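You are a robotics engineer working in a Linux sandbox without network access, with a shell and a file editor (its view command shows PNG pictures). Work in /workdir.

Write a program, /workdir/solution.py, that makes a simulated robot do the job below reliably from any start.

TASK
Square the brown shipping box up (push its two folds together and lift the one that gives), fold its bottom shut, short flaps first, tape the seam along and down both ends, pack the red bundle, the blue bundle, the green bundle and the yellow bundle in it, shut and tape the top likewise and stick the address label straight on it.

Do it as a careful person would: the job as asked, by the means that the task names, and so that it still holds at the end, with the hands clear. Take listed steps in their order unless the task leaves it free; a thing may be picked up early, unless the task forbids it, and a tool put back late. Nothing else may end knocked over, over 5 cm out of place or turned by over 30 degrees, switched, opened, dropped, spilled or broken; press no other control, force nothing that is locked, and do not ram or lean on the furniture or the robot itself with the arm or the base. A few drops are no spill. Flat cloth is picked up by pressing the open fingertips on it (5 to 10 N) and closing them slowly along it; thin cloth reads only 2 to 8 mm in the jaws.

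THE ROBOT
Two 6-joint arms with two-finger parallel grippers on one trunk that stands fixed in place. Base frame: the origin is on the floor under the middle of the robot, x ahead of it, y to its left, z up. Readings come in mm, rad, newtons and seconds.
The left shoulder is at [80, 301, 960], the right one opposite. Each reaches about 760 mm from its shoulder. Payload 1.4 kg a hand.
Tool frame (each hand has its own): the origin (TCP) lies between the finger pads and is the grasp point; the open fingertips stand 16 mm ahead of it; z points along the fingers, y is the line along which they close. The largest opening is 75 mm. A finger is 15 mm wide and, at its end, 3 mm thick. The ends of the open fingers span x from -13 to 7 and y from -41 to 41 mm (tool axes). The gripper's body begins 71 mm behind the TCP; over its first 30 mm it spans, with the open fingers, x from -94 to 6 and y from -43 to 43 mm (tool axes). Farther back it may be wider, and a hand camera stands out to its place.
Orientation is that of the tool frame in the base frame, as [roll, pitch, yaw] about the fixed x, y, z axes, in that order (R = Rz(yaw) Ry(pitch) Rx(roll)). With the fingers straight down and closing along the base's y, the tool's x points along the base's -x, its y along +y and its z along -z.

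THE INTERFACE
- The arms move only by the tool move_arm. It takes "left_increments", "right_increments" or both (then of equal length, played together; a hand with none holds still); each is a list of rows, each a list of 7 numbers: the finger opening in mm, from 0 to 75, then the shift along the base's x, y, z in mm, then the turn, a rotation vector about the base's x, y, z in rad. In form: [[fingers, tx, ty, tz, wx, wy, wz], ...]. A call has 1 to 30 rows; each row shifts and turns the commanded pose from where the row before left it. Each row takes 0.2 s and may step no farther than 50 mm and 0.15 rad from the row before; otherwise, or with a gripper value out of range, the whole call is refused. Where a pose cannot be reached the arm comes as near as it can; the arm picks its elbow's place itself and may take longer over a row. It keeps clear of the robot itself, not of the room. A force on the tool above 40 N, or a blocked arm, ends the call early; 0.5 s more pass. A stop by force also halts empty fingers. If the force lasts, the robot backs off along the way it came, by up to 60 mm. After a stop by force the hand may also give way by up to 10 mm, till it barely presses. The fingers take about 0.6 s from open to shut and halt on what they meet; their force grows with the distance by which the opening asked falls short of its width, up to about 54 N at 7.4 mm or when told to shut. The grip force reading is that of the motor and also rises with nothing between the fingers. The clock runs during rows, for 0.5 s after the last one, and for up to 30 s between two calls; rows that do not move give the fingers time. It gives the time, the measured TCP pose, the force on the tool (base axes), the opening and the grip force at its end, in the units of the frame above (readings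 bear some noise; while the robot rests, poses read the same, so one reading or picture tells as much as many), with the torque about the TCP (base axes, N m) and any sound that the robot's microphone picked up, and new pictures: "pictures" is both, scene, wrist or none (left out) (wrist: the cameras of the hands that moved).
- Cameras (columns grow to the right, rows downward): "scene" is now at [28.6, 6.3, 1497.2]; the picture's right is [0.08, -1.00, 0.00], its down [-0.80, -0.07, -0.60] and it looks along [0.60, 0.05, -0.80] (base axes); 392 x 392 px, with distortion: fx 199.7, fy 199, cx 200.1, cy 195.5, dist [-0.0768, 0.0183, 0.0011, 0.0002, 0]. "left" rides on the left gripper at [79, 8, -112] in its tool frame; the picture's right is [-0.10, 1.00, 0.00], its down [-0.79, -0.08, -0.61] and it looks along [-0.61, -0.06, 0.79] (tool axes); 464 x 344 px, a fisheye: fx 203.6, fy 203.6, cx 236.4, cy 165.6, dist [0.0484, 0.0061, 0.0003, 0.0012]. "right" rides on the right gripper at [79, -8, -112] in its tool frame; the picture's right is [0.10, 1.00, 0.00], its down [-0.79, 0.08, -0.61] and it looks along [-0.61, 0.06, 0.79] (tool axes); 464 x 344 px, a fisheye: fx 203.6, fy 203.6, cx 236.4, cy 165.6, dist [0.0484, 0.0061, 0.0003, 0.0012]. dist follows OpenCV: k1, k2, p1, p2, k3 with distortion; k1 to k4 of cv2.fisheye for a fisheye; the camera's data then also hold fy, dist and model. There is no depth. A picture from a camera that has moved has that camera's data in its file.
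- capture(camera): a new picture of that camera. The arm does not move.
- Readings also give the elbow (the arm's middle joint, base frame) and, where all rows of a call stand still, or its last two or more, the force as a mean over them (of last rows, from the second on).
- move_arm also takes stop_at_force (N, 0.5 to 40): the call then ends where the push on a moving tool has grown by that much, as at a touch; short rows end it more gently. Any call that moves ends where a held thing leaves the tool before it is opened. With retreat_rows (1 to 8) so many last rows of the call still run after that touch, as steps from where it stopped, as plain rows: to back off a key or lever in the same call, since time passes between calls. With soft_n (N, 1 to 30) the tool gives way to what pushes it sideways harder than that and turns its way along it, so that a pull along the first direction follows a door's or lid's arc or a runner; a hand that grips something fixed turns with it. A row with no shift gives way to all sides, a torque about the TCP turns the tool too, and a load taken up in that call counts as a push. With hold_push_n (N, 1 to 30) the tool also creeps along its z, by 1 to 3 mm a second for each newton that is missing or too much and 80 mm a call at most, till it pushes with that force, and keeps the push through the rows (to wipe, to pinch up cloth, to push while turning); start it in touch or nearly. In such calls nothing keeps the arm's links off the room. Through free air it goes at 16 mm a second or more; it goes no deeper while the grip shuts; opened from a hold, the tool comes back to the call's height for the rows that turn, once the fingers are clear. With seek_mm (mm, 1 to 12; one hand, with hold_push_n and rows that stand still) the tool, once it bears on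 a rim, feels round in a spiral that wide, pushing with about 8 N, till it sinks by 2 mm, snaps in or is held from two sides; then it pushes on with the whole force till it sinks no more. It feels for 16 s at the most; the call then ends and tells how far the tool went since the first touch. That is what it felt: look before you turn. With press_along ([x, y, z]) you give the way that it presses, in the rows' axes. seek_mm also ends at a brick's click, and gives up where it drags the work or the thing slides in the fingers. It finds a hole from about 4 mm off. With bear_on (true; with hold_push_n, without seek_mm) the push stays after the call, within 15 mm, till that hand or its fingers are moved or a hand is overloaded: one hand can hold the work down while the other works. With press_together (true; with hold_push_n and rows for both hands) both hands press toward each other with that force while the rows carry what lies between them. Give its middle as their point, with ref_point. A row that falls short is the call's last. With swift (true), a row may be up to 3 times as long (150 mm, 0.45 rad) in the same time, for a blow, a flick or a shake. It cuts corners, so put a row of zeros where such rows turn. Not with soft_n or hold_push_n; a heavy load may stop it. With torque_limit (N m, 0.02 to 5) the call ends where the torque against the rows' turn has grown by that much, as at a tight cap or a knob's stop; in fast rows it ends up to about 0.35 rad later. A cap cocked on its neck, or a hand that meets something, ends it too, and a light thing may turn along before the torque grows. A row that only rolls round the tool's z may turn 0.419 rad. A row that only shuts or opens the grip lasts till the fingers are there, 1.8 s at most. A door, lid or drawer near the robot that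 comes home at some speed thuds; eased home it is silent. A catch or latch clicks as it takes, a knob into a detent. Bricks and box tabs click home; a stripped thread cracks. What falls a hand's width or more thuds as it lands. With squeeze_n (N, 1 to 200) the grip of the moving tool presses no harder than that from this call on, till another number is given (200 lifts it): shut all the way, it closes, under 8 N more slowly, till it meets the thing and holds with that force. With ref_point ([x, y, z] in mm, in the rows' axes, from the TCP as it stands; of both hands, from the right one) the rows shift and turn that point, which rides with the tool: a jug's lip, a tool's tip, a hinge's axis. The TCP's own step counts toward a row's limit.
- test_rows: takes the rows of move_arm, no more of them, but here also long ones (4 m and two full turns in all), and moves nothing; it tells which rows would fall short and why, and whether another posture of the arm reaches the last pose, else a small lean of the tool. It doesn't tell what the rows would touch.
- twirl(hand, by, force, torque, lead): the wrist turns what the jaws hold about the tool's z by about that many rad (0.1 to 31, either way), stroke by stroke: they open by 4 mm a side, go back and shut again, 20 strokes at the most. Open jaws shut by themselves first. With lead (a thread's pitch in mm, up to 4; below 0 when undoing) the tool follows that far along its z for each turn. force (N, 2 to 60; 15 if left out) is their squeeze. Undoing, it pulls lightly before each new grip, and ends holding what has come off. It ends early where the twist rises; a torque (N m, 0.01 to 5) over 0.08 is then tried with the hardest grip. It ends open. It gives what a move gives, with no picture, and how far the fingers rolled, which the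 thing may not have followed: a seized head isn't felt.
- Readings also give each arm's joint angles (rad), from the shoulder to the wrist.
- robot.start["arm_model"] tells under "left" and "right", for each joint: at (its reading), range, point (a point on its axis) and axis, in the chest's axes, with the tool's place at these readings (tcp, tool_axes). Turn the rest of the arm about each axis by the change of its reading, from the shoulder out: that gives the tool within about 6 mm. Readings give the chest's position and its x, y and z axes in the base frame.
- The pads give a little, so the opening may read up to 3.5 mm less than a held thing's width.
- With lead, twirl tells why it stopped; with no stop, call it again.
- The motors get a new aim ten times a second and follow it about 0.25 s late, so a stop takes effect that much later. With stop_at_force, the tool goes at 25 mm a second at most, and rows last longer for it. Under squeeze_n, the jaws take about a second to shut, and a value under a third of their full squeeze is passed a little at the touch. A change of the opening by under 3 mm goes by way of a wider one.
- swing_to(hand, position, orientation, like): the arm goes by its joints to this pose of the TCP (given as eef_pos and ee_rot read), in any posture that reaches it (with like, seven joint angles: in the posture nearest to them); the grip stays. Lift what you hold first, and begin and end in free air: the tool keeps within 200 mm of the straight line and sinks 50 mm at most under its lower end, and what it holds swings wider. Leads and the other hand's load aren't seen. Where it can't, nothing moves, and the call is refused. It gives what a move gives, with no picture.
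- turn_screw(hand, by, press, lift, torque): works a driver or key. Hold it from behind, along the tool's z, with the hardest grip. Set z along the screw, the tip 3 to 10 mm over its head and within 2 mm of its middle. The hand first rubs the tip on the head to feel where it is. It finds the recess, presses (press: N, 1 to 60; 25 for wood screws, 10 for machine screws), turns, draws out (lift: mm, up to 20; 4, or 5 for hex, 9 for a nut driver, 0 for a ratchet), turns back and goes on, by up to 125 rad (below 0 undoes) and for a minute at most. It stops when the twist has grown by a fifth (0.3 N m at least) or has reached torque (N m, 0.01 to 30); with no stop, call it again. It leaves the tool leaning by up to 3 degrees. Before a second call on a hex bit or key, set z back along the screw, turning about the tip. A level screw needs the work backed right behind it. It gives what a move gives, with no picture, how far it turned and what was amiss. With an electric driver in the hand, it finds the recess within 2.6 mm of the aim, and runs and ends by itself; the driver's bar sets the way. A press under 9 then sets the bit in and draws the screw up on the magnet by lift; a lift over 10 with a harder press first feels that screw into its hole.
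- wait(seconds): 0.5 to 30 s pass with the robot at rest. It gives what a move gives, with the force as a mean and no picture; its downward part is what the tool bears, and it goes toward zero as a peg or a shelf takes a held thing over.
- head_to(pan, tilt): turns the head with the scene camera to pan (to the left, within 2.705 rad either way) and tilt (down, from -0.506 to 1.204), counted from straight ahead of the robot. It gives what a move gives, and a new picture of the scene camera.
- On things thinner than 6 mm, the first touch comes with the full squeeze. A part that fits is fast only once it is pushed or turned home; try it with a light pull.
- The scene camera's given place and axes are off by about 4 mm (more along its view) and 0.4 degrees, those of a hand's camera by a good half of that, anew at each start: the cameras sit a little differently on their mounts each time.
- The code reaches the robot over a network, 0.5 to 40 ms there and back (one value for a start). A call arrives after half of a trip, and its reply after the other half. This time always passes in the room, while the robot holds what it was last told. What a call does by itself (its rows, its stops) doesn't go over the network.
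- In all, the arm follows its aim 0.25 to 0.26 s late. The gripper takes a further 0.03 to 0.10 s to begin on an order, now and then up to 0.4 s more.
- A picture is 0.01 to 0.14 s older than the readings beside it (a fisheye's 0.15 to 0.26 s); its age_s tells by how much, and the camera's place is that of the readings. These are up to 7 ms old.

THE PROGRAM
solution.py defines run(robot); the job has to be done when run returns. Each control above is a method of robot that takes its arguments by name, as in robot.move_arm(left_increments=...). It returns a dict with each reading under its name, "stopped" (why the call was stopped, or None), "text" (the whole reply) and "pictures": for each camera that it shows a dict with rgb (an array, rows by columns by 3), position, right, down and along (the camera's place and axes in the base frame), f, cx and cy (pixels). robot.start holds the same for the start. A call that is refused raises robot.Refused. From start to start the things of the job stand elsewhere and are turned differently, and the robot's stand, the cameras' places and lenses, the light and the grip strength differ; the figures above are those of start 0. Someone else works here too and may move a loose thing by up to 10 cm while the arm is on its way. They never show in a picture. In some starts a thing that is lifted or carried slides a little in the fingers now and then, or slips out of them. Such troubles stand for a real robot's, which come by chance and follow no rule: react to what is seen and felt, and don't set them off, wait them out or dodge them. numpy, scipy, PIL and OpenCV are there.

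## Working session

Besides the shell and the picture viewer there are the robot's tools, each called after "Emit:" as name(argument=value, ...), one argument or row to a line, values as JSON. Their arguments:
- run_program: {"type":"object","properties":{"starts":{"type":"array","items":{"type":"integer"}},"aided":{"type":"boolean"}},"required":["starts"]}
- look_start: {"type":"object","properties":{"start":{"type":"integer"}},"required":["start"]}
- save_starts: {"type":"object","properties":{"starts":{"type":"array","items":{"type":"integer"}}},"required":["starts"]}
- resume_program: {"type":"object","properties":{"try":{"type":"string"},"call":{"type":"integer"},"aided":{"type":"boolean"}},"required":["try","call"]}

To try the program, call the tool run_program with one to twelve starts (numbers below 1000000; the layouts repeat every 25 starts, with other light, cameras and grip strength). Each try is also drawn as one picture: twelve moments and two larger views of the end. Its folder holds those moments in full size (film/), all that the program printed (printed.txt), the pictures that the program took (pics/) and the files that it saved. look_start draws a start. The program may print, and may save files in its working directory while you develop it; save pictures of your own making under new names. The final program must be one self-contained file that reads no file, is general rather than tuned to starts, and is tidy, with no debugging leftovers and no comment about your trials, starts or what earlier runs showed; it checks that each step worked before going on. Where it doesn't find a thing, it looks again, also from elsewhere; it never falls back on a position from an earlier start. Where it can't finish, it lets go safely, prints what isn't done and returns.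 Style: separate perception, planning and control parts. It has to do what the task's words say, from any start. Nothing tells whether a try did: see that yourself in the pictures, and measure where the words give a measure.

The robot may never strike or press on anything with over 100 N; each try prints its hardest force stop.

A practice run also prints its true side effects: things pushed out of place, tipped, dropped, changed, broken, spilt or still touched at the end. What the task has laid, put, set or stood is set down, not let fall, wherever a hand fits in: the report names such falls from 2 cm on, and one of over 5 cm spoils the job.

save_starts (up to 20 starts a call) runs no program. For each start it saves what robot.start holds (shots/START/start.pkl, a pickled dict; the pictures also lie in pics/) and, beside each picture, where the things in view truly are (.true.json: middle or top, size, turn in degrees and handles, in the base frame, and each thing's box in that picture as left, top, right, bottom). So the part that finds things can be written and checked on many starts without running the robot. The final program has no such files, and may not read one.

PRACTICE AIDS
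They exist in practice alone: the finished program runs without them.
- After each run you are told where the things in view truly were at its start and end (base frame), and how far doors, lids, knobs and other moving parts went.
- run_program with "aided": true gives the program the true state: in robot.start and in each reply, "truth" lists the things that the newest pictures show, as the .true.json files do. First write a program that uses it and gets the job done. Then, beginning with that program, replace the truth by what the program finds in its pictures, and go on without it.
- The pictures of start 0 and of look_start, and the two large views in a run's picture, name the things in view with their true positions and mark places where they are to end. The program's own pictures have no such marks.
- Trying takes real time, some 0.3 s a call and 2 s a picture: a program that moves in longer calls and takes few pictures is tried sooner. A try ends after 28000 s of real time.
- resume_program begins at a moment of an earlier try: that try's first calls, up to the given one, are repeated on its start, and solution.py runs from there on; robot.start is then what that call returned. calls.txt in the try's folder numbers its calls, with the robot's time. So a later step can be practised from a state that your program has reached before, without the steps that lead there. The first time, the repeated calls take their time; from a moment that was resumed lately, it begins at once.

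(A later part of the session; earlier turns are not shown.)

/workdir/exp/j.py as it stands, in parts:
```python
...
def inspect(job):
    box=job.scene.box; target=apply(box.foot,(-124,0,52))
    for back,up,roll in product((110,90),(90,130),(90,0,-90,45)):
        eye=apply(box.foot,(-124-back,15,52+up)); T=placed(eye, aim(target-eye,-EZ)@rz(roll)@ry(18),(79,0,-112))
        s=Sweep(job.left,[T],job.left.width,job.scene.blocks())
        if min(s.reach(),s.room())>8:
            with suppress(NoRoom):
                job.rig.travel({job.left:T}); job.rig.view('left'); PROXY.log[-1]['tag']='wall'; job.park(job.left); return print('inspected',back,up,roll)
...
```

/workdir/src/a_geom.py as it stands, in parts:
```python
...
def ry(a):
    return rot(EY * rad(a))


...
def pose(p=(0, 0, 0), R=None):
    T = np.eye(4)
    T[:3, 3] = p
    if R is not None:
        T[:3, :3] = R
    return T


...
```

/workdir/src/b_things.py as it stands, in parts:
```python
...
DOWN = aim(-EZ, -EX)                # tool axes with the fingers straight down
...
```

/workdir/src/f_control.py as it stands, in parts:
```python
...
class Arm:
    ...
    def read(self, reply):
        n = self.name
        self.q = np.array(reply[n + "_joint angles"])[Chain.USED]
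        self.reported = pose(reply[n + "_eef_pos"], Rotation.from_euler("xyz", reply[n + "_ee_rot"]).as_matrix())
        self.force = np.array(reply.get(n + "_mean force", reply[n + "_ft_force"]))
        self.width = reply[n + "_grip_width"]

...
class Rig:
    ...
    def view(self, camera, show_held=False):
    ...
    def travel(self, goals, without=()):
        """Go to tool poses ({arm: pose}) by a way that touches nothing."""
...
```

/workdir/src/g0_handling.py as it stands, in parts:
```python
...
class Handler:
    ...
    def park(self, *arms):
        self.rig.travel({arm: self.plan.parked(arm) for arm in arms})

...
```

```bash
cd /workdir && cat src/g1_job.py && cat exp/j.py && cat mk.py
```

```text
# ============================================================================
# Control: the steps of the job
# ============================================================================
class Job(Handler):
    def __init__(self, robot):
        super().__init__(robot)
        self.loose, self.gun_home, self.label_spot = ["gun", *BUNDLES], None, None
        self.lane = self.steering = 0.0     # how far left of the seam the roller should run, and how much more it is told

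    def steps(self):
        def shutting(end):
            return [(f"folding the {end} shut", self.fold_flaps), (f"taping the {end}", self.tape)]

        return [("looking the table over", self.survey),
                ("making room", self.make_room),
                ("squaring the box up", self.square),
                ("standing the box bottom up", self.stand_up),
                *shutting("bottom"),
                ("turning the box over", self.turn_over),
                *((f"packing the {NAMES[name]}", self.pack, name) for name in BUNDLES),
                *shutting("top"),
                ("sticking the label on", self.label),
                ("putting the tape gun back", self.put_gun_back)]

    def survey(self):
        """Find everything, and calibrate the arms on the flat box and the instruction card."""
        rig, scene = self.rig, self.scene
        self.park(*self.arms)
        rig.turn_head(0.0)
        views = self.views()
        self.eyes.survey(views[0])
        for name in NAMES:
            if not self.eyes.find(name, views):
                self.locate(name)
        for goals in self.plan.vantage_points():
            with suppress(NoRoom):
                rig.travel(goals)
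                views += [rig.view(hand) for hand in HANDS]
        self.park(*self.arms)
        calibration = Calibration(rig.arms, views, scene.box.foot, scene.places["leaflet"])
        if np.median(calibration.agreement) < 0.6 or calibration.agreement[0] < 0.5:
            raise Trouble("the cameras' views of the box don't agree")
        rig.adopt(calibration)
        foot, scene.places["leaflet"] = calibration.things(calibration.values)
        scene.put("box", foot)
        views = self.views()
        scene.places["table"] = find_table(views[0])
        for name in NAMES:
            self.eyes.find(name, views)
        self.eyes.lit_card, self.gun_home = self.eyes.brightness(views[0], scene.box), scene.frame("gun")

    def make_room(self):
        """Clear the things from around the flat box, and slide it to where both hands reach it well."""
        self.locate("box")
        foot = self.plan.squaring_place()
        self.clear(self.plan.work_zone() + self.plan.squaring_zone(foot), self.loose)
        for _ in range(3):
            if np.less(gap(self.scene.box.foot, foot), (16, 0.07)).all():
                return
            self.drag("box", self.approach("box", self.plan.slide, foot), 7)
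            self.locate("box", *self.arms)
        raise Trouble("the flat box doesn't slide")

    def square(self):
        """Push the folds together, lift the right one, and bend the walls past square so that they stay there."""
        if self.scene.box.shear > Carton.FLAT and self.is_square():
            return
        plan = self.approach("box", self.plan.squaring)
        box, flat = self.scene.box, self.scene.box.raised(Carton.FLAT)
        self.left.push_point, self.right.push_point = TIP, FOLD_FINGER - 8 * EZ
        self.reach(plan, box.foot, 0.15, rest=1)
        self.rig.settle(*self.arms)
        self.reach(plan, box.foot, step=8)
        if box.shear < 27:
            self.open_folds(flat)
        self.overbend(flat)
        if not self.is_square():
            raise Trouble("the box doesn't stay square")

    def is_square(self):
        return self.eyes.shear(self.views(), [self.scene.box.raised(angle) for angle in (85, 50, 15)]) > 72

    def open_folds(self, flat):
        for newtons in (28, 29):
            stages = [(2, 0), (2, newtons)], [(14, newtons)], [(22, 18), (32, 9), (45, 4)]      # shear, push
            for stage, step in zip(stages, (5, 6, 8)):
                self.rig.move({self.left: [bracing(flat, n) for _, n in stage],
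                               self.right: [lifting(flat, *stop) for stop in stage]}, step, rest=3)
            if self.eyes.shear(self.views(), [flat.raised(angle) for angle in (10, 40)]) > 27:
                return
            self.rig.move({self.right: [lifting(flat, angle, 4) for angle in (30, 15, 2)]}, 12)
        self.scene.box = flat
        raise Trouble("the box doesn't open")

    def overbend(self, flat):
        rig, left, right = self.rig, self.left, self.right
        rising = [lifting(flat, angle, 2) for angle in range(54, 100, 9) if angle > self.scene.box.shear]
        rig.move({left: bracing(flat, 2), right: [*rising, lifting(flat, 100, 1, 3)]}, 12)
        rig.move({left: [(left.goal, EASE), flat.foot @ shifted(FOLD_STOP, (-10, 45, 50)),
                         flat.foot @ shifted(FOLD_STOP, (-60, 190, 150))]}, 25)
        rig.move({right: [lifting(flat, angle, 1, 2) for angle in range(105, 136, 5)]}, 12)
        rig.wait(4)
        easing_off = zip(range(130, 79, -10), (8, 12, 12, 15, 26, 45))
        rig.move({right: [lifting(flat, angle, up=up) for angle, up in easing_off]}, 10)
        rig.move({right: shifted(right.goal, (-50, -120, 20))})

    def stand_up(self):
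        if not self.scene.box.upright:
            self.clear(self.plan.work_zone() + self.plan.turning_zone(self.scene.box.foot), self.loose)
            self.quarter_turn([(self.plan.folding_place @ pose(R=rz(90)), -8), *self.plan.feet(9)])

    def true_up(self):
        """With both ends open the box skews easily, and would then collapse. A squeeze by open hands sets it square."""
        scene, place, across = self.scene, self.plan.folding_place, pose(R=rz(90))
        self.locate("box")
        for remaining in reversed(range(4)):
            skew = self.eyes.shear(self.views(), [scene.box.settled().changed(shear=a) for a in (90, 76, 104)]) - 90
            if not remaining or abs(skew) < 5 and np.less(gap(scene.box.foot, place), (25, 0.08)).all():
                break
            scene.box = scene.box.changed(foot=scene.box.foot @ across, stance=rz(-90))
            with suppress(NoRoom):
                self.tip(0, [(place @ across, 0)])
        scene.box = scene.box.changed(shear=90.0)

    def turn_over(self):
        """Two quarter turns bring the taped bottom down."""
        feet = self.plan.feet(0)
        self.clear(self.plan.work_zone() + self.plan.turning_zone(feet[0][0]), self.loose)
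        while self.scene.box.lower != Carton.SHUT:
            if abs(self.scene.box.yaw) > 10:
                self.tip(0, feet)
            self.quarter_turn(feet)

    def quarter_turn(self, feet):
        with suppress(NoRoom):
            return self.tip(90, feet)
        self.tip(0, self.plan.turning_feet(feet))
        self.tip(90, feet)

    def tip(self, angle, feet):
        """Squeeze the box between the hands, turn it and set it down."""
        plan = self.approach("box", self.plan.turn, angle, feet)
        before = self.scene.box
        self.reach(plan, before.foot, step=7)
        for arm in self.arms:
            arm.push_point = NAIL
        for way in ([before.foot], plan.way):
            self.rig.move({t.arm: [(t.at(frame), -7.5 * t.arm.side * frame[:3, 1]) for frame in way]
                           for t in plan.touches}, 13, rest=2)
        self.rig.press({arm: EASE for arm in self.arms}, rest=2)
        self.scene.box = plan.result
        self.reach(plan, plan.way[-1], 1)
        if angle and not self.eyes.turned(self.views()[0], plan.result, before.changed(foot=feet[0][0])):
            raise Trouble("the box didn't turn with the hands")

    def bring_box(self, feet, leeway=(32, 0.15)):
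        """See to it that the upright box stands near the first of the feet, or at least on one of them."""
        self.locate("box")
        if np.greater(gap(self.scene.box.foot, feet[0][0]), leeway).any():
            if self.scene.box.upper == Carton.SHUT:
                self.tip(0, feet)
            else:
                self.swing(feet[0][0])

    def swing(self, foot, *bends):
        """Pinch a flap, bend it to one of these angles, if any, and turn the box by it."""
        rig, left, right = self.rig, self.left, self.right
        plan = self.approach("box", self.plan.swing, foot, bends)
        box = self.scene.box
        self.reach(plan, box.foot, rest=1)
        rig.jaws({left: SHUT}, rows=4)
        if not 1 < left.width < 8:
            raise Trouble(f"the jaws shut to {left.width:.0f} mm on the flap")
        self.scene.box = plan.result.changed(foot=blend(box.foot, foot, 0.5))
        if bends:
            rig.move({left: plan.way[1:5]}, 12, rest=6)
        if right.push.any():
            rig.withdraw(right, *np.array([(20, 0, 40), (150, 0, 50)]) @ box.foot[:3, :3].T)
        rig.move({left: plan.way[5:-1]}, 20, rest=2)
        self.scene.box = plan.result
        rig.jaws({left: plan.touches[0].width})
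        rig.move({left: plan.way[-1]}, 20)

    def stroke(self, plan, arm, angles, newtons):
        """The stops that take a hand with its flap through angles, pushing so hard at each."""
        box, (k, posing) = self.scene.box, plan.result[arm]
        arm.push_point = RIGHT_NAIL if arm.grip else NAIL
        return [(box.foot @ posing(a), -n * (box.foot @ box.flap(k, a))[:3, 0]) for a, n in np.broadcast(angles, newtons)]

    def fold(self, plan, strokes, step=12, rest=2):
        self.rig.move({arm: self.stroke(plan, arm, *strokes[arm]) for arm in plan.arms if arm in strokes}, step, rest=rest)

    def on_flap(self, arm, k):
        """At what angle the fingertips stand about a flap's hinge, and how far from it."""
        out, _, up = apply(inv(self.scene.box.foot @ self.scene.box.flap(k, 0)) @ arm.pose, arm.push_point)
        return deg(math.atan2(-out, up)), math.hypot(out, up)

    def note_flap(self, k, angle):
        self.scene.box = self.scene.box.bent(k, angle)

    def fold_flaps(self):
        """A long flap jams on short ones that spring up, so it is tucked over them while a hand keeps them down."""
        along = self.plan.taping_feet
        if self.scene.packed and self.scene.box.upper == Carton.OPEN:
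            with suppress(NoRoom):      # the box has stood on this flap; leaning in, it would block the short ones
                self.swing(self.scene.box.foot, -14)
        if self.scene.box.upper[2] < 34:
            self.fold_short_flaps()
            self.swing(along[0][0], 72, 69, 66, 62)
        self.bring_box(along, (45, 0.2))
        self.fold_long_flaps()

    def fold_short_flaps(self):
        """Crease the short flaps as far as the contents allow. The right hand stays on its flap."""
        left, right = self.arms
        if self.scene.box.upper == self.scene.box.lower == Carton.OPEN:
            self.true_up()
        self.bring_box([(self.plan.folding_place, 0)], (32, 0.1))
        limit, firmly = (103, 7) if self.scene.packed else (152, 3.5)
        jobs = {right: (0, -8, limit)} if self.scene.box.upper[2] else {left: (1, -8, 152), right: (0, -8, limit)}
        plan = self.approach("box", self.plan.flaps, jobs)
        for k in (0, 1):
            self.note_flap(k, 88)
        angles = np.arange(2, 153, 10)
        newtons = np.interp(angles, (0, 55), (0, 3.5))
        self.fold(plan, {left: (angles, newtons),
                         right: (np.minimum(angles, limit), np.where(angles > limit, firmly, newtons))})
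        self.rig.wait(4)
        short = [arm for arm, (k, *_) in jobs.items() if self.on_flap(arm, k)[0] < (88, 132)[k]]
        angles = np.arange(140, 50, -12)
        self.fold(plan, {left: (angles, 0), right: (np.clip(angles, 100, limit), firmly / 2)}, 15, 0)
        if short:
            raise Trouble(f"the {short[0].name} short flap doesn't fold far enough")

    def fold_long_flaps(self):
        """Crease the long flaps in turn. The left hand stays astride its edge, so that the right can't shove the box."""
        rig, left, right, rests = self.rig, self.left, self.right, self.scene.box.upper
        plan = self.approach("box", self.plan.flaps, {left: (2, rests[2] - 8, 90), right: (3, rests[3] - 8, 90)})
        self.fold(plan, {left: ([rests[2]], 0), right: ([rests[3]], 0)}, rest=0)
        self.fold(plan, {left: (np.linspace(rests[2], 90, 8), np.linspace(1, 8, 8))})
        self.check_long_flap(left, 2)
        stops = self.stroke(plan, right, np.linspace(rests[3], 90, 12), [3, *np.linspace(5, 8, 11)])
        astride = self.stroke(plan, left, [90], 0)[0][0]
        rig.move({left: (astride, -11 * EZ)})
        rig.move({right: stops, left: [(astride, push * (-0.8, -0.8, 0) - 11 * EZ) for _, push in stops]}, 12, rest=2)
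        self.check_long_flap(right, 3)
        rig.wait(3)
        self.fold(plan, dict.fromkeys(self.arms, (range(90, 20, -10), (4, 2, 1, 0, 0, 0, 0))), 15, 0)

    def check_long_flap(self, arm, k):
        self.locate("box")
        angle, radius = self.on_flap(arm, k)
        if abs(angle - 90) > 19 or not 35 < radius < 92:
            self.note_flap(k, 0.8 * self.scene.box.upper[k])
            for arm in self.arms:
                self.rig.withdraw(arm, self.scene.box.foot[:3, :3] @ (0, 70 * arm.side, 60))
            raise Trouble("a long flap jams")
        self.note_flap(k, Carton.AJAR[k])

    def take_gun(self):
        """Take the gun the way round that taping needs; turn it on the table first if that is out of reach."""
        for zone in (self.plan.work_zone(), []):
            with suppress(NoRoom):
                return self.pick("gun", self.plan.take_gun)
            with suppress(NoRoom):
                self.shift("gun", zone, for_use=True)
        return self.pick("gun", self.plan.take_gun)

    def hold_down(self, plan, newtons):
        self.left.push_point = NAIL
        touch, foot = plan.touches[0], self.scene.box.foot
        ajar = self.scene.box.upper != Carton.SHUT
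        self.rig.move({self.left: [touch.at(foot, 0.65), (touch.at(foot, 0.35), -EZ * 6 * ajar),
                                   (touch.at(foot), -EZ * 10 * ajar), (touch.at(foot), -EZ * newtons)]}, 8, rest=2)
        self.scene.box = self.scene.box.changed(upper=Carton.SHUT)

    def roll(self, *stops, step=7):
        """Take the roller through stops (along the seam, height, tilt, push along, push down); tell what was heard."""
        box, arm = self.scene.box, self.right
        self.rig.heard, arm.push_point = "", apply(inv(arm.grasp), ROLLER)
        lane = box.foot @ pose(EY * (self.lane + self.steering))
        self.rig.move({arm: [(lane @ rolling(box, *stop) @ arm.grasp, -ahead * lane[:3, 0] - down * EZ)
                             for *stop, ahead, down in stops]}, step, rest=2)
        return self.rig.heard

    def lay(self, along_seam, tilt):
        """Roll on along the lid. If the tape isn't heard coming off the roll, press harder and a little to either side."""
        arm, lane = self.right, self.lane
        for self.lane, push in ((lane, 9), (lane + 7, 10), (lane - 7, 11), (lane, 11)):
            heard = self.roll((along_seam, 12, tilt, 0, push))
            if "snap" in heard:
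                raise Trouble("the tape parted too early")
            astray = apply(inv(self.scene.box.foot) @ arm.pose @ inv(arm.grasp), ROLLER)[1] - self.lane
            self.steering -= np.clip(0.7 * astray, -5, 5)
            if "rip" in heard:
                return

    def tape(self):
        """Lay one strip up the far end, along the seam and down the near end."""
        if self.seam_is_taped():
            return
        self.bring_box(self.plan.taping_feet, (32, 0.15) if self.plan.can_tape() else (5, 0.03))
        if not self.right.thing:
            self.take_gun()
        self.start_strip()
        self.finish_strip()
        self.park(self.left)
        self.set_aside(self.right)
        if not self.seam_is_taped():
            raise Trouble("the tape doesn't cover the whole seam")

    def seam_is_taped(self):
        """Whether it is, all along. Even a bit of tape at its far end keeps the flaps shut."""
        self.scene.box = self.scene.box.changed(upper=Carton.AJAR)
        self.park(*self.arms)
        self.scene.box = self.scene.box.changed(upper=Carton.SHUT)
        self.locate("box")
        taped = self.eyes.tape(self.views()[0], self.scene.box)
        if not taped[1:4].all():
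            self.scene.box = self.scene.box.changed(upper=Carton.AJAR)
        return taped.mean() > 0.9 and taped[-1]

    def start_strip(self):
        """While the left hand holds the flaps down, roll up the far end and a short way along the seam."""
        rig, right = self.rig, self.right
        rig.travel({right: self.scene.box.foot @ shifted(rolling(self.scene.box, -168, 20, 78), (0, -60, 0)) @ right.grasp})
        self.hold_down(self.approach("box", self.plan.hold), 17)
        self.locate("box", self.left)
        self.check_grasp(right)
        self.lane = self.steering = 0
        self.roll((-165, 10, 87, 0, 0), (-160, -46, 87, 0, 0), step=20)
        rig.settle(right)
        for self.lane, height, push in ((1, -46, 6.5), (1, -38, 7.5), (-11, -40, 7.5), (13, -40, 7.5)):
            if "rip" in self.roll((-148, height, 87, 0, 0), (-136, height, 87, 0, 0), (-136, height, 87, push, 0)):
                break
        else:
            raise Trouble("the tape doesn't take hold on the box's end")
        self.roll((-136, -17, 87, 6.5, 0), (-136, -16, 87, 0, 0))
        self.steering = 7
        self.roll((-140, -4, 85, 0, 0), (-140, 30, 70, 0, 0), (-110, 32, 58, 0, 0), (-110, 20, 55, 0, 0),
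                  (-110, 12, 55, 0, 1), (-110, 12, 55, 0, 9), step=12)
        self.lay(-64, 55)
        self.roll((-68, 12, 55, 0, 3))

    def finish_strip(self):
        """The left hand makes way and holds the box beside the seam; roll on, down the near end, and part the tape."""
        rig, left, foot = self.rig, self.left, self.scene.box.foot
        beside = self.plan.hold(beside=True)
        rig.move({left: [(shifted(left.goal, foot[:3, :3] @ way), -EZ * newtons)
                         for way, newtons in (((-8, 0, 0), 3), ((-45, 15, 8), 0), ((-55, 120, 35), 0))]}, 20)
        left.grip = beside.touches[0].width
        rig.travel({left: beside.touches[0].at(foot, 1)})
        self.hold_down(beside, 10)
        for along_seam, tilt in ((0, 50), (55, 46), (110, 42)):
            self.lay(along_seam, tilt)
        self.steering *= 0.4
        self.roll((116, 14, 40, 0, 2), (135, 14, 40, 0, 0), (155, 10, 40, 0, 0), (150, -14, 40, 0, 0))
        rig.press({left: -17 * EZ})
        self.roll((136, -14, 40, 0, 0), (136, -14, 40, -7, 0))
        for self.lane, push in ((self.lane, 7), (self.lane + 8, 8.5), (self.lane - 8, 8.5)):
            if "rip" in self.roll((136, -56, 40, -push, 0)):
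                break
        else:
            raise Trouble("the tape doesn't stick to the box's near end")
        self.roll((136, -56, 40, 0, 0))
        rig.move({self.right: self.plan.parting()}, 15)
        rig.withdraw(left, (0, 40, 60))

    def gun_is_back(self, *arms):
        self.locate("gun", *arms)
        return np.less(gap(self.scene.frame("gun"), self.gun_home), (40, 0.25)).all()

    def put_gun_back(self):
        self.park(*self.arms)
        if self.gun_is_back():
            return
        self.locate("box")
        if not self.plan.gun_returns(self.gun_home):
            self.tip(0, self.plan.feet(0, aside=70))
        plan = self.pick("gun", lambda: self.plan.move("gun", self.plan.gun_returns(self.gun_home)))
        self.put(self.right, plan.way[0])
        if not self.gun_is_back(self.right):
            raise Trouble("the tape gun isn't back in its place")
        self.park(*self.arms)

    def lay_ready(self, name):
        """Shift a bundle to where it can be taken for packing. If it is hemmed in, first shift what lies nearest."""
        zone = [Block(self.plan.packing_place, (290, 240, 400))]
        with suppress(NoRoom):
            return self.shift(name, zone, for_use=True)
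        for neighbour in self.plan.neighbours(name):
            with suppress(NoRoom):
                if neighbour == "box":
                    self.swing(self.plan.feet(0, aside=-25)[0][0])
                else:
                    self.shift(neighbour, zone + [Drum(self.scene.frame(name), (260, 260, 200))])
                return self.shift(name, zone, for_use=True)
        raise Trouble(f"the {NAMES[name]} is out of the hand's reach")

    def pack(self, name):
        self.park(*self.arms)
        if self.scene.knows(name) or not self.slipped_in(name):
            self.take_bundle(name)
            self.lower_bundle(name)
        self.loose.remove(name)

    def slipped_in(self, name):
        """Whether a bundle that was lost on the way lies in the box."""
        self.locate("box")
        with suppress(NoRoom):
            self.rig.travel({self.left: self.plan.peering()})
            self.eyes.packed(name, self.rig.view("left"))
        self.park(self.left)
        return name in self.scene.packed

    def take_bundle(self, name):
        for _ in range(6):
            self.bring_box([(self.plan.packing_place, 0)])
            with suppress(NoRoom):
                return self.pick(name, self.plan.take_for_packing, name)
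            self.lay_ready(name)
        raise Trouble(f"the {NAMES[name]} can't be taken so that it fits into the box")

    def lower_bundle(self, name):
        rig, arm = self.rig, self.left
        rig.travel({arm: self.scene.box.foot @ choose(self.plan.lowering(arm.grasp), "lower the bundle")[0]})
        self.locate("box", arm)
        way = [self.scene.box.foot @ T for T in choose(self.plan.lowering(arm.grasp), "lower the bundle")]
        rig.move({arm: way[0]})
        rig.settle(arm)
        rig.move({arm: way[1:-1]}, 20, rest=1)
        rig.settle(arm, rounds=1)
        rig.move({arm: shifted(way[-1], -EZ)}, 10, rest=2)
        place = arm.pose @ inv(arm.grasp)
        self.release(arm, arm.width + 10)
        rig.move({arm: way[-2::-1]}, 20, rest=1)
        if not self.eyes.packed(name, rig.view(arm.name), pose(place[:3, 3], rz(bearing(place[:3, 0])))):
            raise Trouble(f"the {NAMES[name]} doesn't show in the box")

    def label(self):
        """Peel the label off its feeder and stick it on one half of the lid, along the seam."""
        if not self.label_spot:
            if not self.right.thing:
                self.peel()
            self.stick()
        self.press_label(*self.label_spot)
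        self.locate("box")
        wanted = self.scene.box.foot @ self.scene.box.lid @ pose(EY * self.label_spot[0])
        seen = self.eyes.label(self.views(), wanted)
        if seen is None or gap(seen, wanted)[0] > 40:
            self.label_spot = None
            raise Trouble("the label doesn't show on the lid")
        if gap(seen, wanted)[1] > rad(10):
            raise Spoilt("the label isn't straight")

    def peel(self):
        rig, arm = self.rig, self.right
        self.park(*self.arms)
        self.locate("box")
        for _ in range(3):
            if not self.plan.label_plans(self.scene.box, self.plan.peelings("gun")):
                self.tip(0, self.plan.label_feet())
                self.locate("box")
        for remedy in (self.put_gun_back, partial(self.shift, "gun", [Drum(self.scene.frame("feeder"), (420, 420, 200))])):
            if not self.plan.label_plans(self.scene.box, self.plan.peelings()):
                with suppress(NoRoom):
                    remedy()
        plan = self.approach("feeder", self.plan.take_label)
        self.reach(plan, self.scene.frame("feeder"), step=8, rest=1)
        rig.settle(arm)
        rig.jaws({arm: SHUT}, rows=5)
        rig.move({arm: [shifted(arm.goal, EZ * up) for up in (8, 50, 110)]}, 7)
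        arm.carry("label", plan.result)
        if not self.eyes.label_taken(self.views(arm)):
            arm.carry(None)
            raise Trouble("the label is still on its feeder")

    def stick(self):
        """Lay the label's far end on the lid, and hold it there while the jaws slide off."""
        rig, left, right, box, grasp = self.rig, self.left, self.right, self.scene.box, self.right.grasp
        side, slope, turn = best_few(self.plan.sticking(box, grasp), 1, -np.inf)[0][1]
        rig.travel({right: laying(box, side, slope, 110) @ grasp,
                    left: self.plan.smoothing(30, side + 120, turn).at(box.foot, 2)})
        self.locate("box", left)
        box = self.scene.box
        rig.move({right: laying(box, side, slope, 100) @ grasp})
        rig.settle(right)
        rig.move({right: [laying(box, side, slope, h) @ grasp for h in (70, 55, 40, 28, 15)]}, 5, rest=2)
        self.smooth(30, side, turn)
        right.carry(None)
        self.label_spot = side, turn
        rig.jaws({right: 8}, rows=4)
        for stop, step in zip(slipping_off(right.goal), (4, 10)):
            rig.move({right: stop}, step, rest=1)
        rig.withdraw(left, EZ * 40)

    def press_label(self, side, turn):
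        self.park(*self.arms)
        self.rig.travel({self.left: self.plan.smoothing(0, side, turn).at(self.scene.box.foot, 1)})
        for x in (0, -32):
            self.smooth(x, side, turn)
        self.rig.withdraw(self.left, EZ * 50)
        self.park(self.left)

    def smooth(self, *spot):
        arm, touch, foot = self.left, self.plan.smoothing(*spot), self.scene.box.foot
        arm.grip, arm.push_point = touch.width, NAIL
        self.rig.move({arm: [(arm.goal, EASE), shifted(arm.goal, EZ * 25 * arm.push.any()), touch.at(foot, 1)]}, 15)
        self.rig.move({arm: [touch.at(foot), (touch.at(foot), -9 * EZ)]}, 6, rest=4)


def run(robot):
    job = Job(robot)
    steps = job.steps()
    for k, (_, step, *args) in enumerate(steps):
        try:
            job.attempt(step, *args)
        except (Trouble, robot.Refused) as trouble:
            job.let_go()
            print(f"Giving up: {trouble}. Not done: {'; '.join(s[0] for s in steps[k:])}.")
            return
    print("The box is packed, taped and labelled.")
_sh=Eyes.shear
def _s(e,*a):
    r=_sh(e,*a); print(f'[{PROXY.n}] shear {r:.0f}',angles()); return r
Eyes.shear=_s
def main(P):
    jobrun(P,FIRST,LAST,after=lambda job,k:k>1 and snap(str(k)))
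_tp=Eyes.tape
def _t(e,*a):
    r=_tp(*a); print(f'[{PROXY.n}] tape',''.join('.#'[int(x)] for x in r)); return r
Eyes.tape=_t
def inspect(job):
    box=job.scene.box; target=apply(box.foot,(-124,0,52))
    for back,up,roll in product((110,90),(90,130),(90,0,-90,45)):
        eye=apply(box.foot,(-124-back,15,52+up)); T=placed(eye, aim(target-eye,-EZ)@rz(roll)@ry(18),(79,0,-112))
        s=Sweep(job.left,[T],job.left.width,job.scene.blocks())
        if min(s.reach(),s.room())>8:
            with suppress(NoRoom):
                job.rig.travel({job.left:T}); job.rig.view('left'); PROXY.log[-1]['tag']='wall'; job.park(job.left); return print('inspected',back,up,roll)
def main(P):
    job=jobrun(P,FIRST,LAST,after=lambda job,k:k>1 and snap(str(k)))
    if LAST>14: inspect(job)
# usage: mk.py exp/file.py [try call]   -> builds solution.py (dev build)
import sys,glob,pickle,base64
src=''.join(open(f).read() for f in sorted(glob.glob('/workdir/src/*.py')))
st,n0='',0
if len(sys.argv)>2:
    d=sorted(glob.glob(f'/workdir/runs/{sys.argv[2]}*'))[0]; n0=int(sys.argv[3])
    st=base64.b64encode([r for r in pickle.load(open(d+'/log.pkl','rb')) if r['n']==n0][0]['state']).decode()
s=src+open('/workdir/exp/model.py').read()+f'FIRST={int((sys.argv+[0]*3)[4])}\nLAST={int((sys.argv+[99]*5)[5])}\nN0={n0}\nSTATE={st!r}\n'+open('/workdir/exp/harness.py').read()+open(sys.argv[1]).read()
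compile(s,'solution.py','exec'); open('/workdir/solution.py','w').write(s)
```

```bash
cd /workdir && python3 - <<'E'
s=open('exp/j.py').read()
i=s.index('def inspect'); j=s.rindex('def main')
s=s[:i]+'''def inspect(job):
    box=job.scene.box
    for x,z,t in ((-190,100,-15),(-185,110,-10),(-180,120,-5),(-200,100,-25),(-175,125,0)):
        T=box.foot@pose((x,0,z),ry(t)@DOWN)
        with suppress(NoRoom):
            job.rig.travel({job.left:T}); job.rig.view('left'); PROXY.log[-1]['tag']='wall'; job.park(job.left); return print('inspected',x,z,t)
'''+s[j:]
open('exp/j.py','w').write(s)
E
cat src/g0_handling.py; sh mcs.sh | grep -v "robot stopped" | tail; cat mc.sh mcs.sh
```

```text
# ============================================================================
# Control: looking, grasping and recovering
# ============================================================================
class Handler:
    """What all steps of the job share."""
    GRIPPED = {"gun": (22, (110, 10, 0), 4.0), **{c: (44, (0, 0, 0), 0.8) for c in BUNDLES}}   # width, middle, weight

    def __init__(self, robot):
        self.scene = Scene()
        self.rig, self.eyes = Rig(robot, self.scene), Eyes(self.scene)
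        self.arms = self.left, self.right = self.rig.left, self.rig.right
        self.plan = Planner(self.left, self.right, self.scene)

    def attempt(self, step, *args, tries=4):
        """Do a step; if it goes wrong, let go and begin it anew from what is seen."""
        for remaining in reversed(range(tries)):
            try:
                return step(*args)
            except Trouble as trouble:
                if not remaining or isinstance(trouble, Spoilt):
                    raise
                print(f"Trying again: {trouble}.")
                self.let_go()

    def let_go(self):
        """Stop pushing, back off, and set down whatever is still held."""
        rig = self.rig
        for arm in self.arms:
            if arm.load and arm.width < self.GRIPPED[arm.thing][0] / 2:
                arm.carry(None)
            arm.grip = arm.grip if arm.thing else max(arm.grip, min(arm.width + 14, OPEN))
        with suppress(Trouble):
            rig.press({arm: EASE for arm in self.arms}, rest=3)
        with suppress(Trouble):
            rig.move({arm: self.plan.way_out(arm) for arm in self.arms}, step=15)
        for arm in 3 * self.arms:
            if arm.load:
                with suppress(Trouble):
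                    self.set_aside(arm)
        with suppress(Trouble):
            self.park(*(arm for arm in self.arms if not arm.thing))

    def park(self, *arms):
        self.rig.travel({arm: self.plan.parked(arm) for arm in arms})

    def views(self, *arms, show_held=False):
        return [self.rig.view(camera, show_held) for camera in ("scene", *(arm.name for arm in arms))]

    def locate(self, name, *arms):
        """Find a thing with the scene camera and these arms' cameras. If need be, look from elsewhere, and tell so."""
        rig = self.rig
        if name == "box":       # the hands' cameras are too close to it to be of much use
            sighting = self.eyes.find(name, self.views())
            if sighting and sighting.shown > 0.4:
                return True
        if self.eyes.find(name, self.views(*arms)):
            return True
        self.park(*(arm for arm in self.arms if arm.idle))
        (arm, lookouts), found = self.plan.lookouts(name), self.eyes.find(name, self.views())
        for lookout in lookouts if arm.idle else ():
            with suppress(NoRoom):
                if not found:
                    rig.travel({arm: lookout})
                    found = self.eyes.find(name, self.views(arm))
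                    self.park(arm)
        for pan in (0.45 * arm.side, -0.45 * arm.side):
            if not found:
                rig.turn_head(pan)
                found = self.eyes.find(name, self.views())
                rig.turn_head(0.0)
        if not found:
            raise Trouble(f"the {NAMES[name]} isn't to be seen")
        return False

    def approach(self, name, planning, *args):
        """Bring the hands close to a thing, and look again from there: it may have been moved meanwhile."""
        self.locate(name)
        for _ in range(4):
            plan, before = planning(*args), self.scene.frame(name)
            self.hover(plan, before)
            if self.locate(name, *plan.arms) and np.less(gap(before, self.scene.frame(name)), (18, 0.12)).all():
                plan = planning(*args)
                if np.greater([gap(t.arm.goal, t.at(self.scene.frame(name), 1)) for t in plan.touches], (45, 0.3)).any():
                    self.hover(plan, self.scene.frame(name))
                self.reach(plan, self.scene.frame(name), 1)
                self.rig.settle(*plan.arms)
                return plan
        raise Trouble(f"the {NAMES[name]} doesn't stay where it was seen")

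    def hover(self, plan, frame):
        goals = {arm: self.plan.parked(arm) for arm in self.arms if arm.idle}
        for touch in plan.touches:
            goals[touch.arm], touch.arm.grip = touch.at(frame, 1), touch.width
        self.rig.travel(goals)

    def reach(self, plan, frame, off=0.0, step=15, **options):
        for touch in plan.touches:
            touch.arm.grip = touch.width
        self.rig.move({t.arm: t.at(frame, off) for t in plan.touches}, step, **options)

    def follow(self, plan, step=15):
        self.rig.move({t.arm: [t.at(frame) for frame in plan.way] for t in plan.touches}, step, rest=2)

    def pick(self, name, planning, *args):
        plan = self.approach(name, planning, *args)
        (touch,), (arm,), frame = plan.touches, plan.arms, self.scene.frame(name)
        self.reach(plan, frame, rest=1)
        for _ in range(2):
            self.rig.settle(arm, within=3, rounds=1)
            if arm.pose[2, 3] > arm.goal[2, 3] + 12:
                raise Trouble(f"the fingers came down on top of the {NAMES[name]}")
        self.rig.jaws({arm: SHUT}, rows=5)
        width, middle, weight = self.GRIPPED[name]
        if not width * 0.7 < arm.width < width + 6:
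            raise Trouble(f"the jaws shut to {arm.width:.0f} mm on the {NAMES[name]}")
        del self.scene.places[name]
        arm.carry(name, touch.local, (middle, weight))
        self.rig.move({arm: [shifted(touch.at(frame), EZ * 20), touch.at(frame, 1)]}, 15)
        return plan

    def check_grasp(self, arm):
        grasp = self.eyes.grasp(arm, self.views(arm, show_held=True))
        far, turn = gap(grasp, arm.grasp)
        arm.carry(arm.thing, grasp, self.GRIPPED[arm.thing][1:])
        if far > 30 or turn > 0.25:
            raise Trouble(f"the {NAMES[arm.thing]} has slid in the jaws")

    def put(self, arm, place):
        name = arm.thing
        touch = Touch(arm, arm.grasp, arm.width + 16)
        self.rig.travel({arm: touch.at(place, 1)})
        self.rig.settle(arm)
        self.rig.move({arm: [shifted(touch.at(place), EZ * 20), shifted(touch.at(place), -EZ)]}, 12, rest=1)
        self.release(arm, touch.width)
        self.scene.put(name, place)
        self.rig.move({arm: touch.at(place, 1)}, 20)

    def release(self, arm, width):
        arm.carry(None)
        self.rig.press({arm: EASE})
        self.rig.jaws({arm: width})

    def set_aside(self, arm):
        grasp = [(0, Touch(arm, arm.grasp, arm.width + 16))]
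        places = self.plan.free_places(arm.thing, self.plan.work_zone())
        places += [(place, cost + 40) for place, cost in self.plan.free_places(arm.thing, [])]
        self.put(arm, self.plan.move(arm.thing, places, grasp).way[0])

    def shift(self, name, zone, for_use=False):
        """Take a bundle or the gun out of the zone, or at least nearer."""
        try:
            plan = self.pick(name, lambda: self.plan.move(name, self.plan.free_places(name, zone, for_use)))
        except NoRoom:
            if name == "gun" or self.plan.grasps(name):
                raise
            self.drag(name, self.approach(name, self.plan.rake, name, zone), 5)
        else:
            self.put(plan.arms[0], plan.way[0])

    def clear(self, zone, names):
        """Make room: move these things out of the zone, as far as that can be done."""
        shifts = dict.fromkeys(names, 0)
        while True:
            self.park(*self.arms)
            view = self.views()
            blocking = [n for n in names if self.eyes.find(n, view) and self.plan.in_the_way(n, zone) and shifts[n] < 3]
            for name in sorted(blocking, key=shifts.get):
                with suppress(NoRoom):
                    self.shift(name, zone)
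                    shifts[name] += 1
                    break
            else:
                return

    def drag(self, name, plan, newtons):
        """Press on a thing and slide it over the table."""
        frame = self.scene.frame(name)
        self.reach(plan, frame, step=12)
        for arm in plan.arms:
            arm.push_point = NAIL
        self.rig.press({arm: -EZ * newtons for arm in plan.arms}, rest=2)
        ahead = {t.arm: (t.at(plan.way[-1]) - t.at(frame))[:3, 3] for t in plan.touches}
        self.rig.press({arm: newtons * (0.3 * way / max(np.linalg.norm(way), 20) - EZ) for arm, way in ahead.items()}, rest=0)
        self.follow(plan, 12)
        self.rig.press({arm: -EZ * newtons for arm in plan.arms})
        self.rig.press({arm: EASE for arm in plan.arms})
        self.scene.put(name, plan.way[-1])
        self.rig.move({t.arm: [shifted(t.arm.goal, EZ * 15), t.at(plan.way[-1], 1)] for t in plan.touches}, 15)


done: 0 fail: 0 running: 3
# mc.sh A B : fake runs of synthetic layouts in the background -> tmp/mc.txt ; sh mcs.sh shows them
cd /workdir; nohup python3 fake.py "$@" > tmp/mc.txt 2>&1 &
cd /workdir; echo "done: $(grep -c 'cpu=' tmp/mc.txt) fail: $(grep -c FAIL tmp/mc.txt) running: $(pgrep -fc 'fake[.]py')"; sed "s/ [pd]:[a-z]*//g; s/ RAKE[0-9]*//g; s/'fold[0-9]*.fold:apart': -[1-4],\? \?//; s/'smooth[0-9]*.smooth:apart': -[1-5],\? \?//; s/'[a-z_0-9.]*:.slack': -1,\? \?//g" tmp/mc.txt | grep -v "ok \({}\)\? t=" | cut -c1-${W:-230}
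```

```bash
cd /workdir && python3 mk.py exp/j.py && cp -r src bak/src_063 && echo ok
```

```text
ok
```

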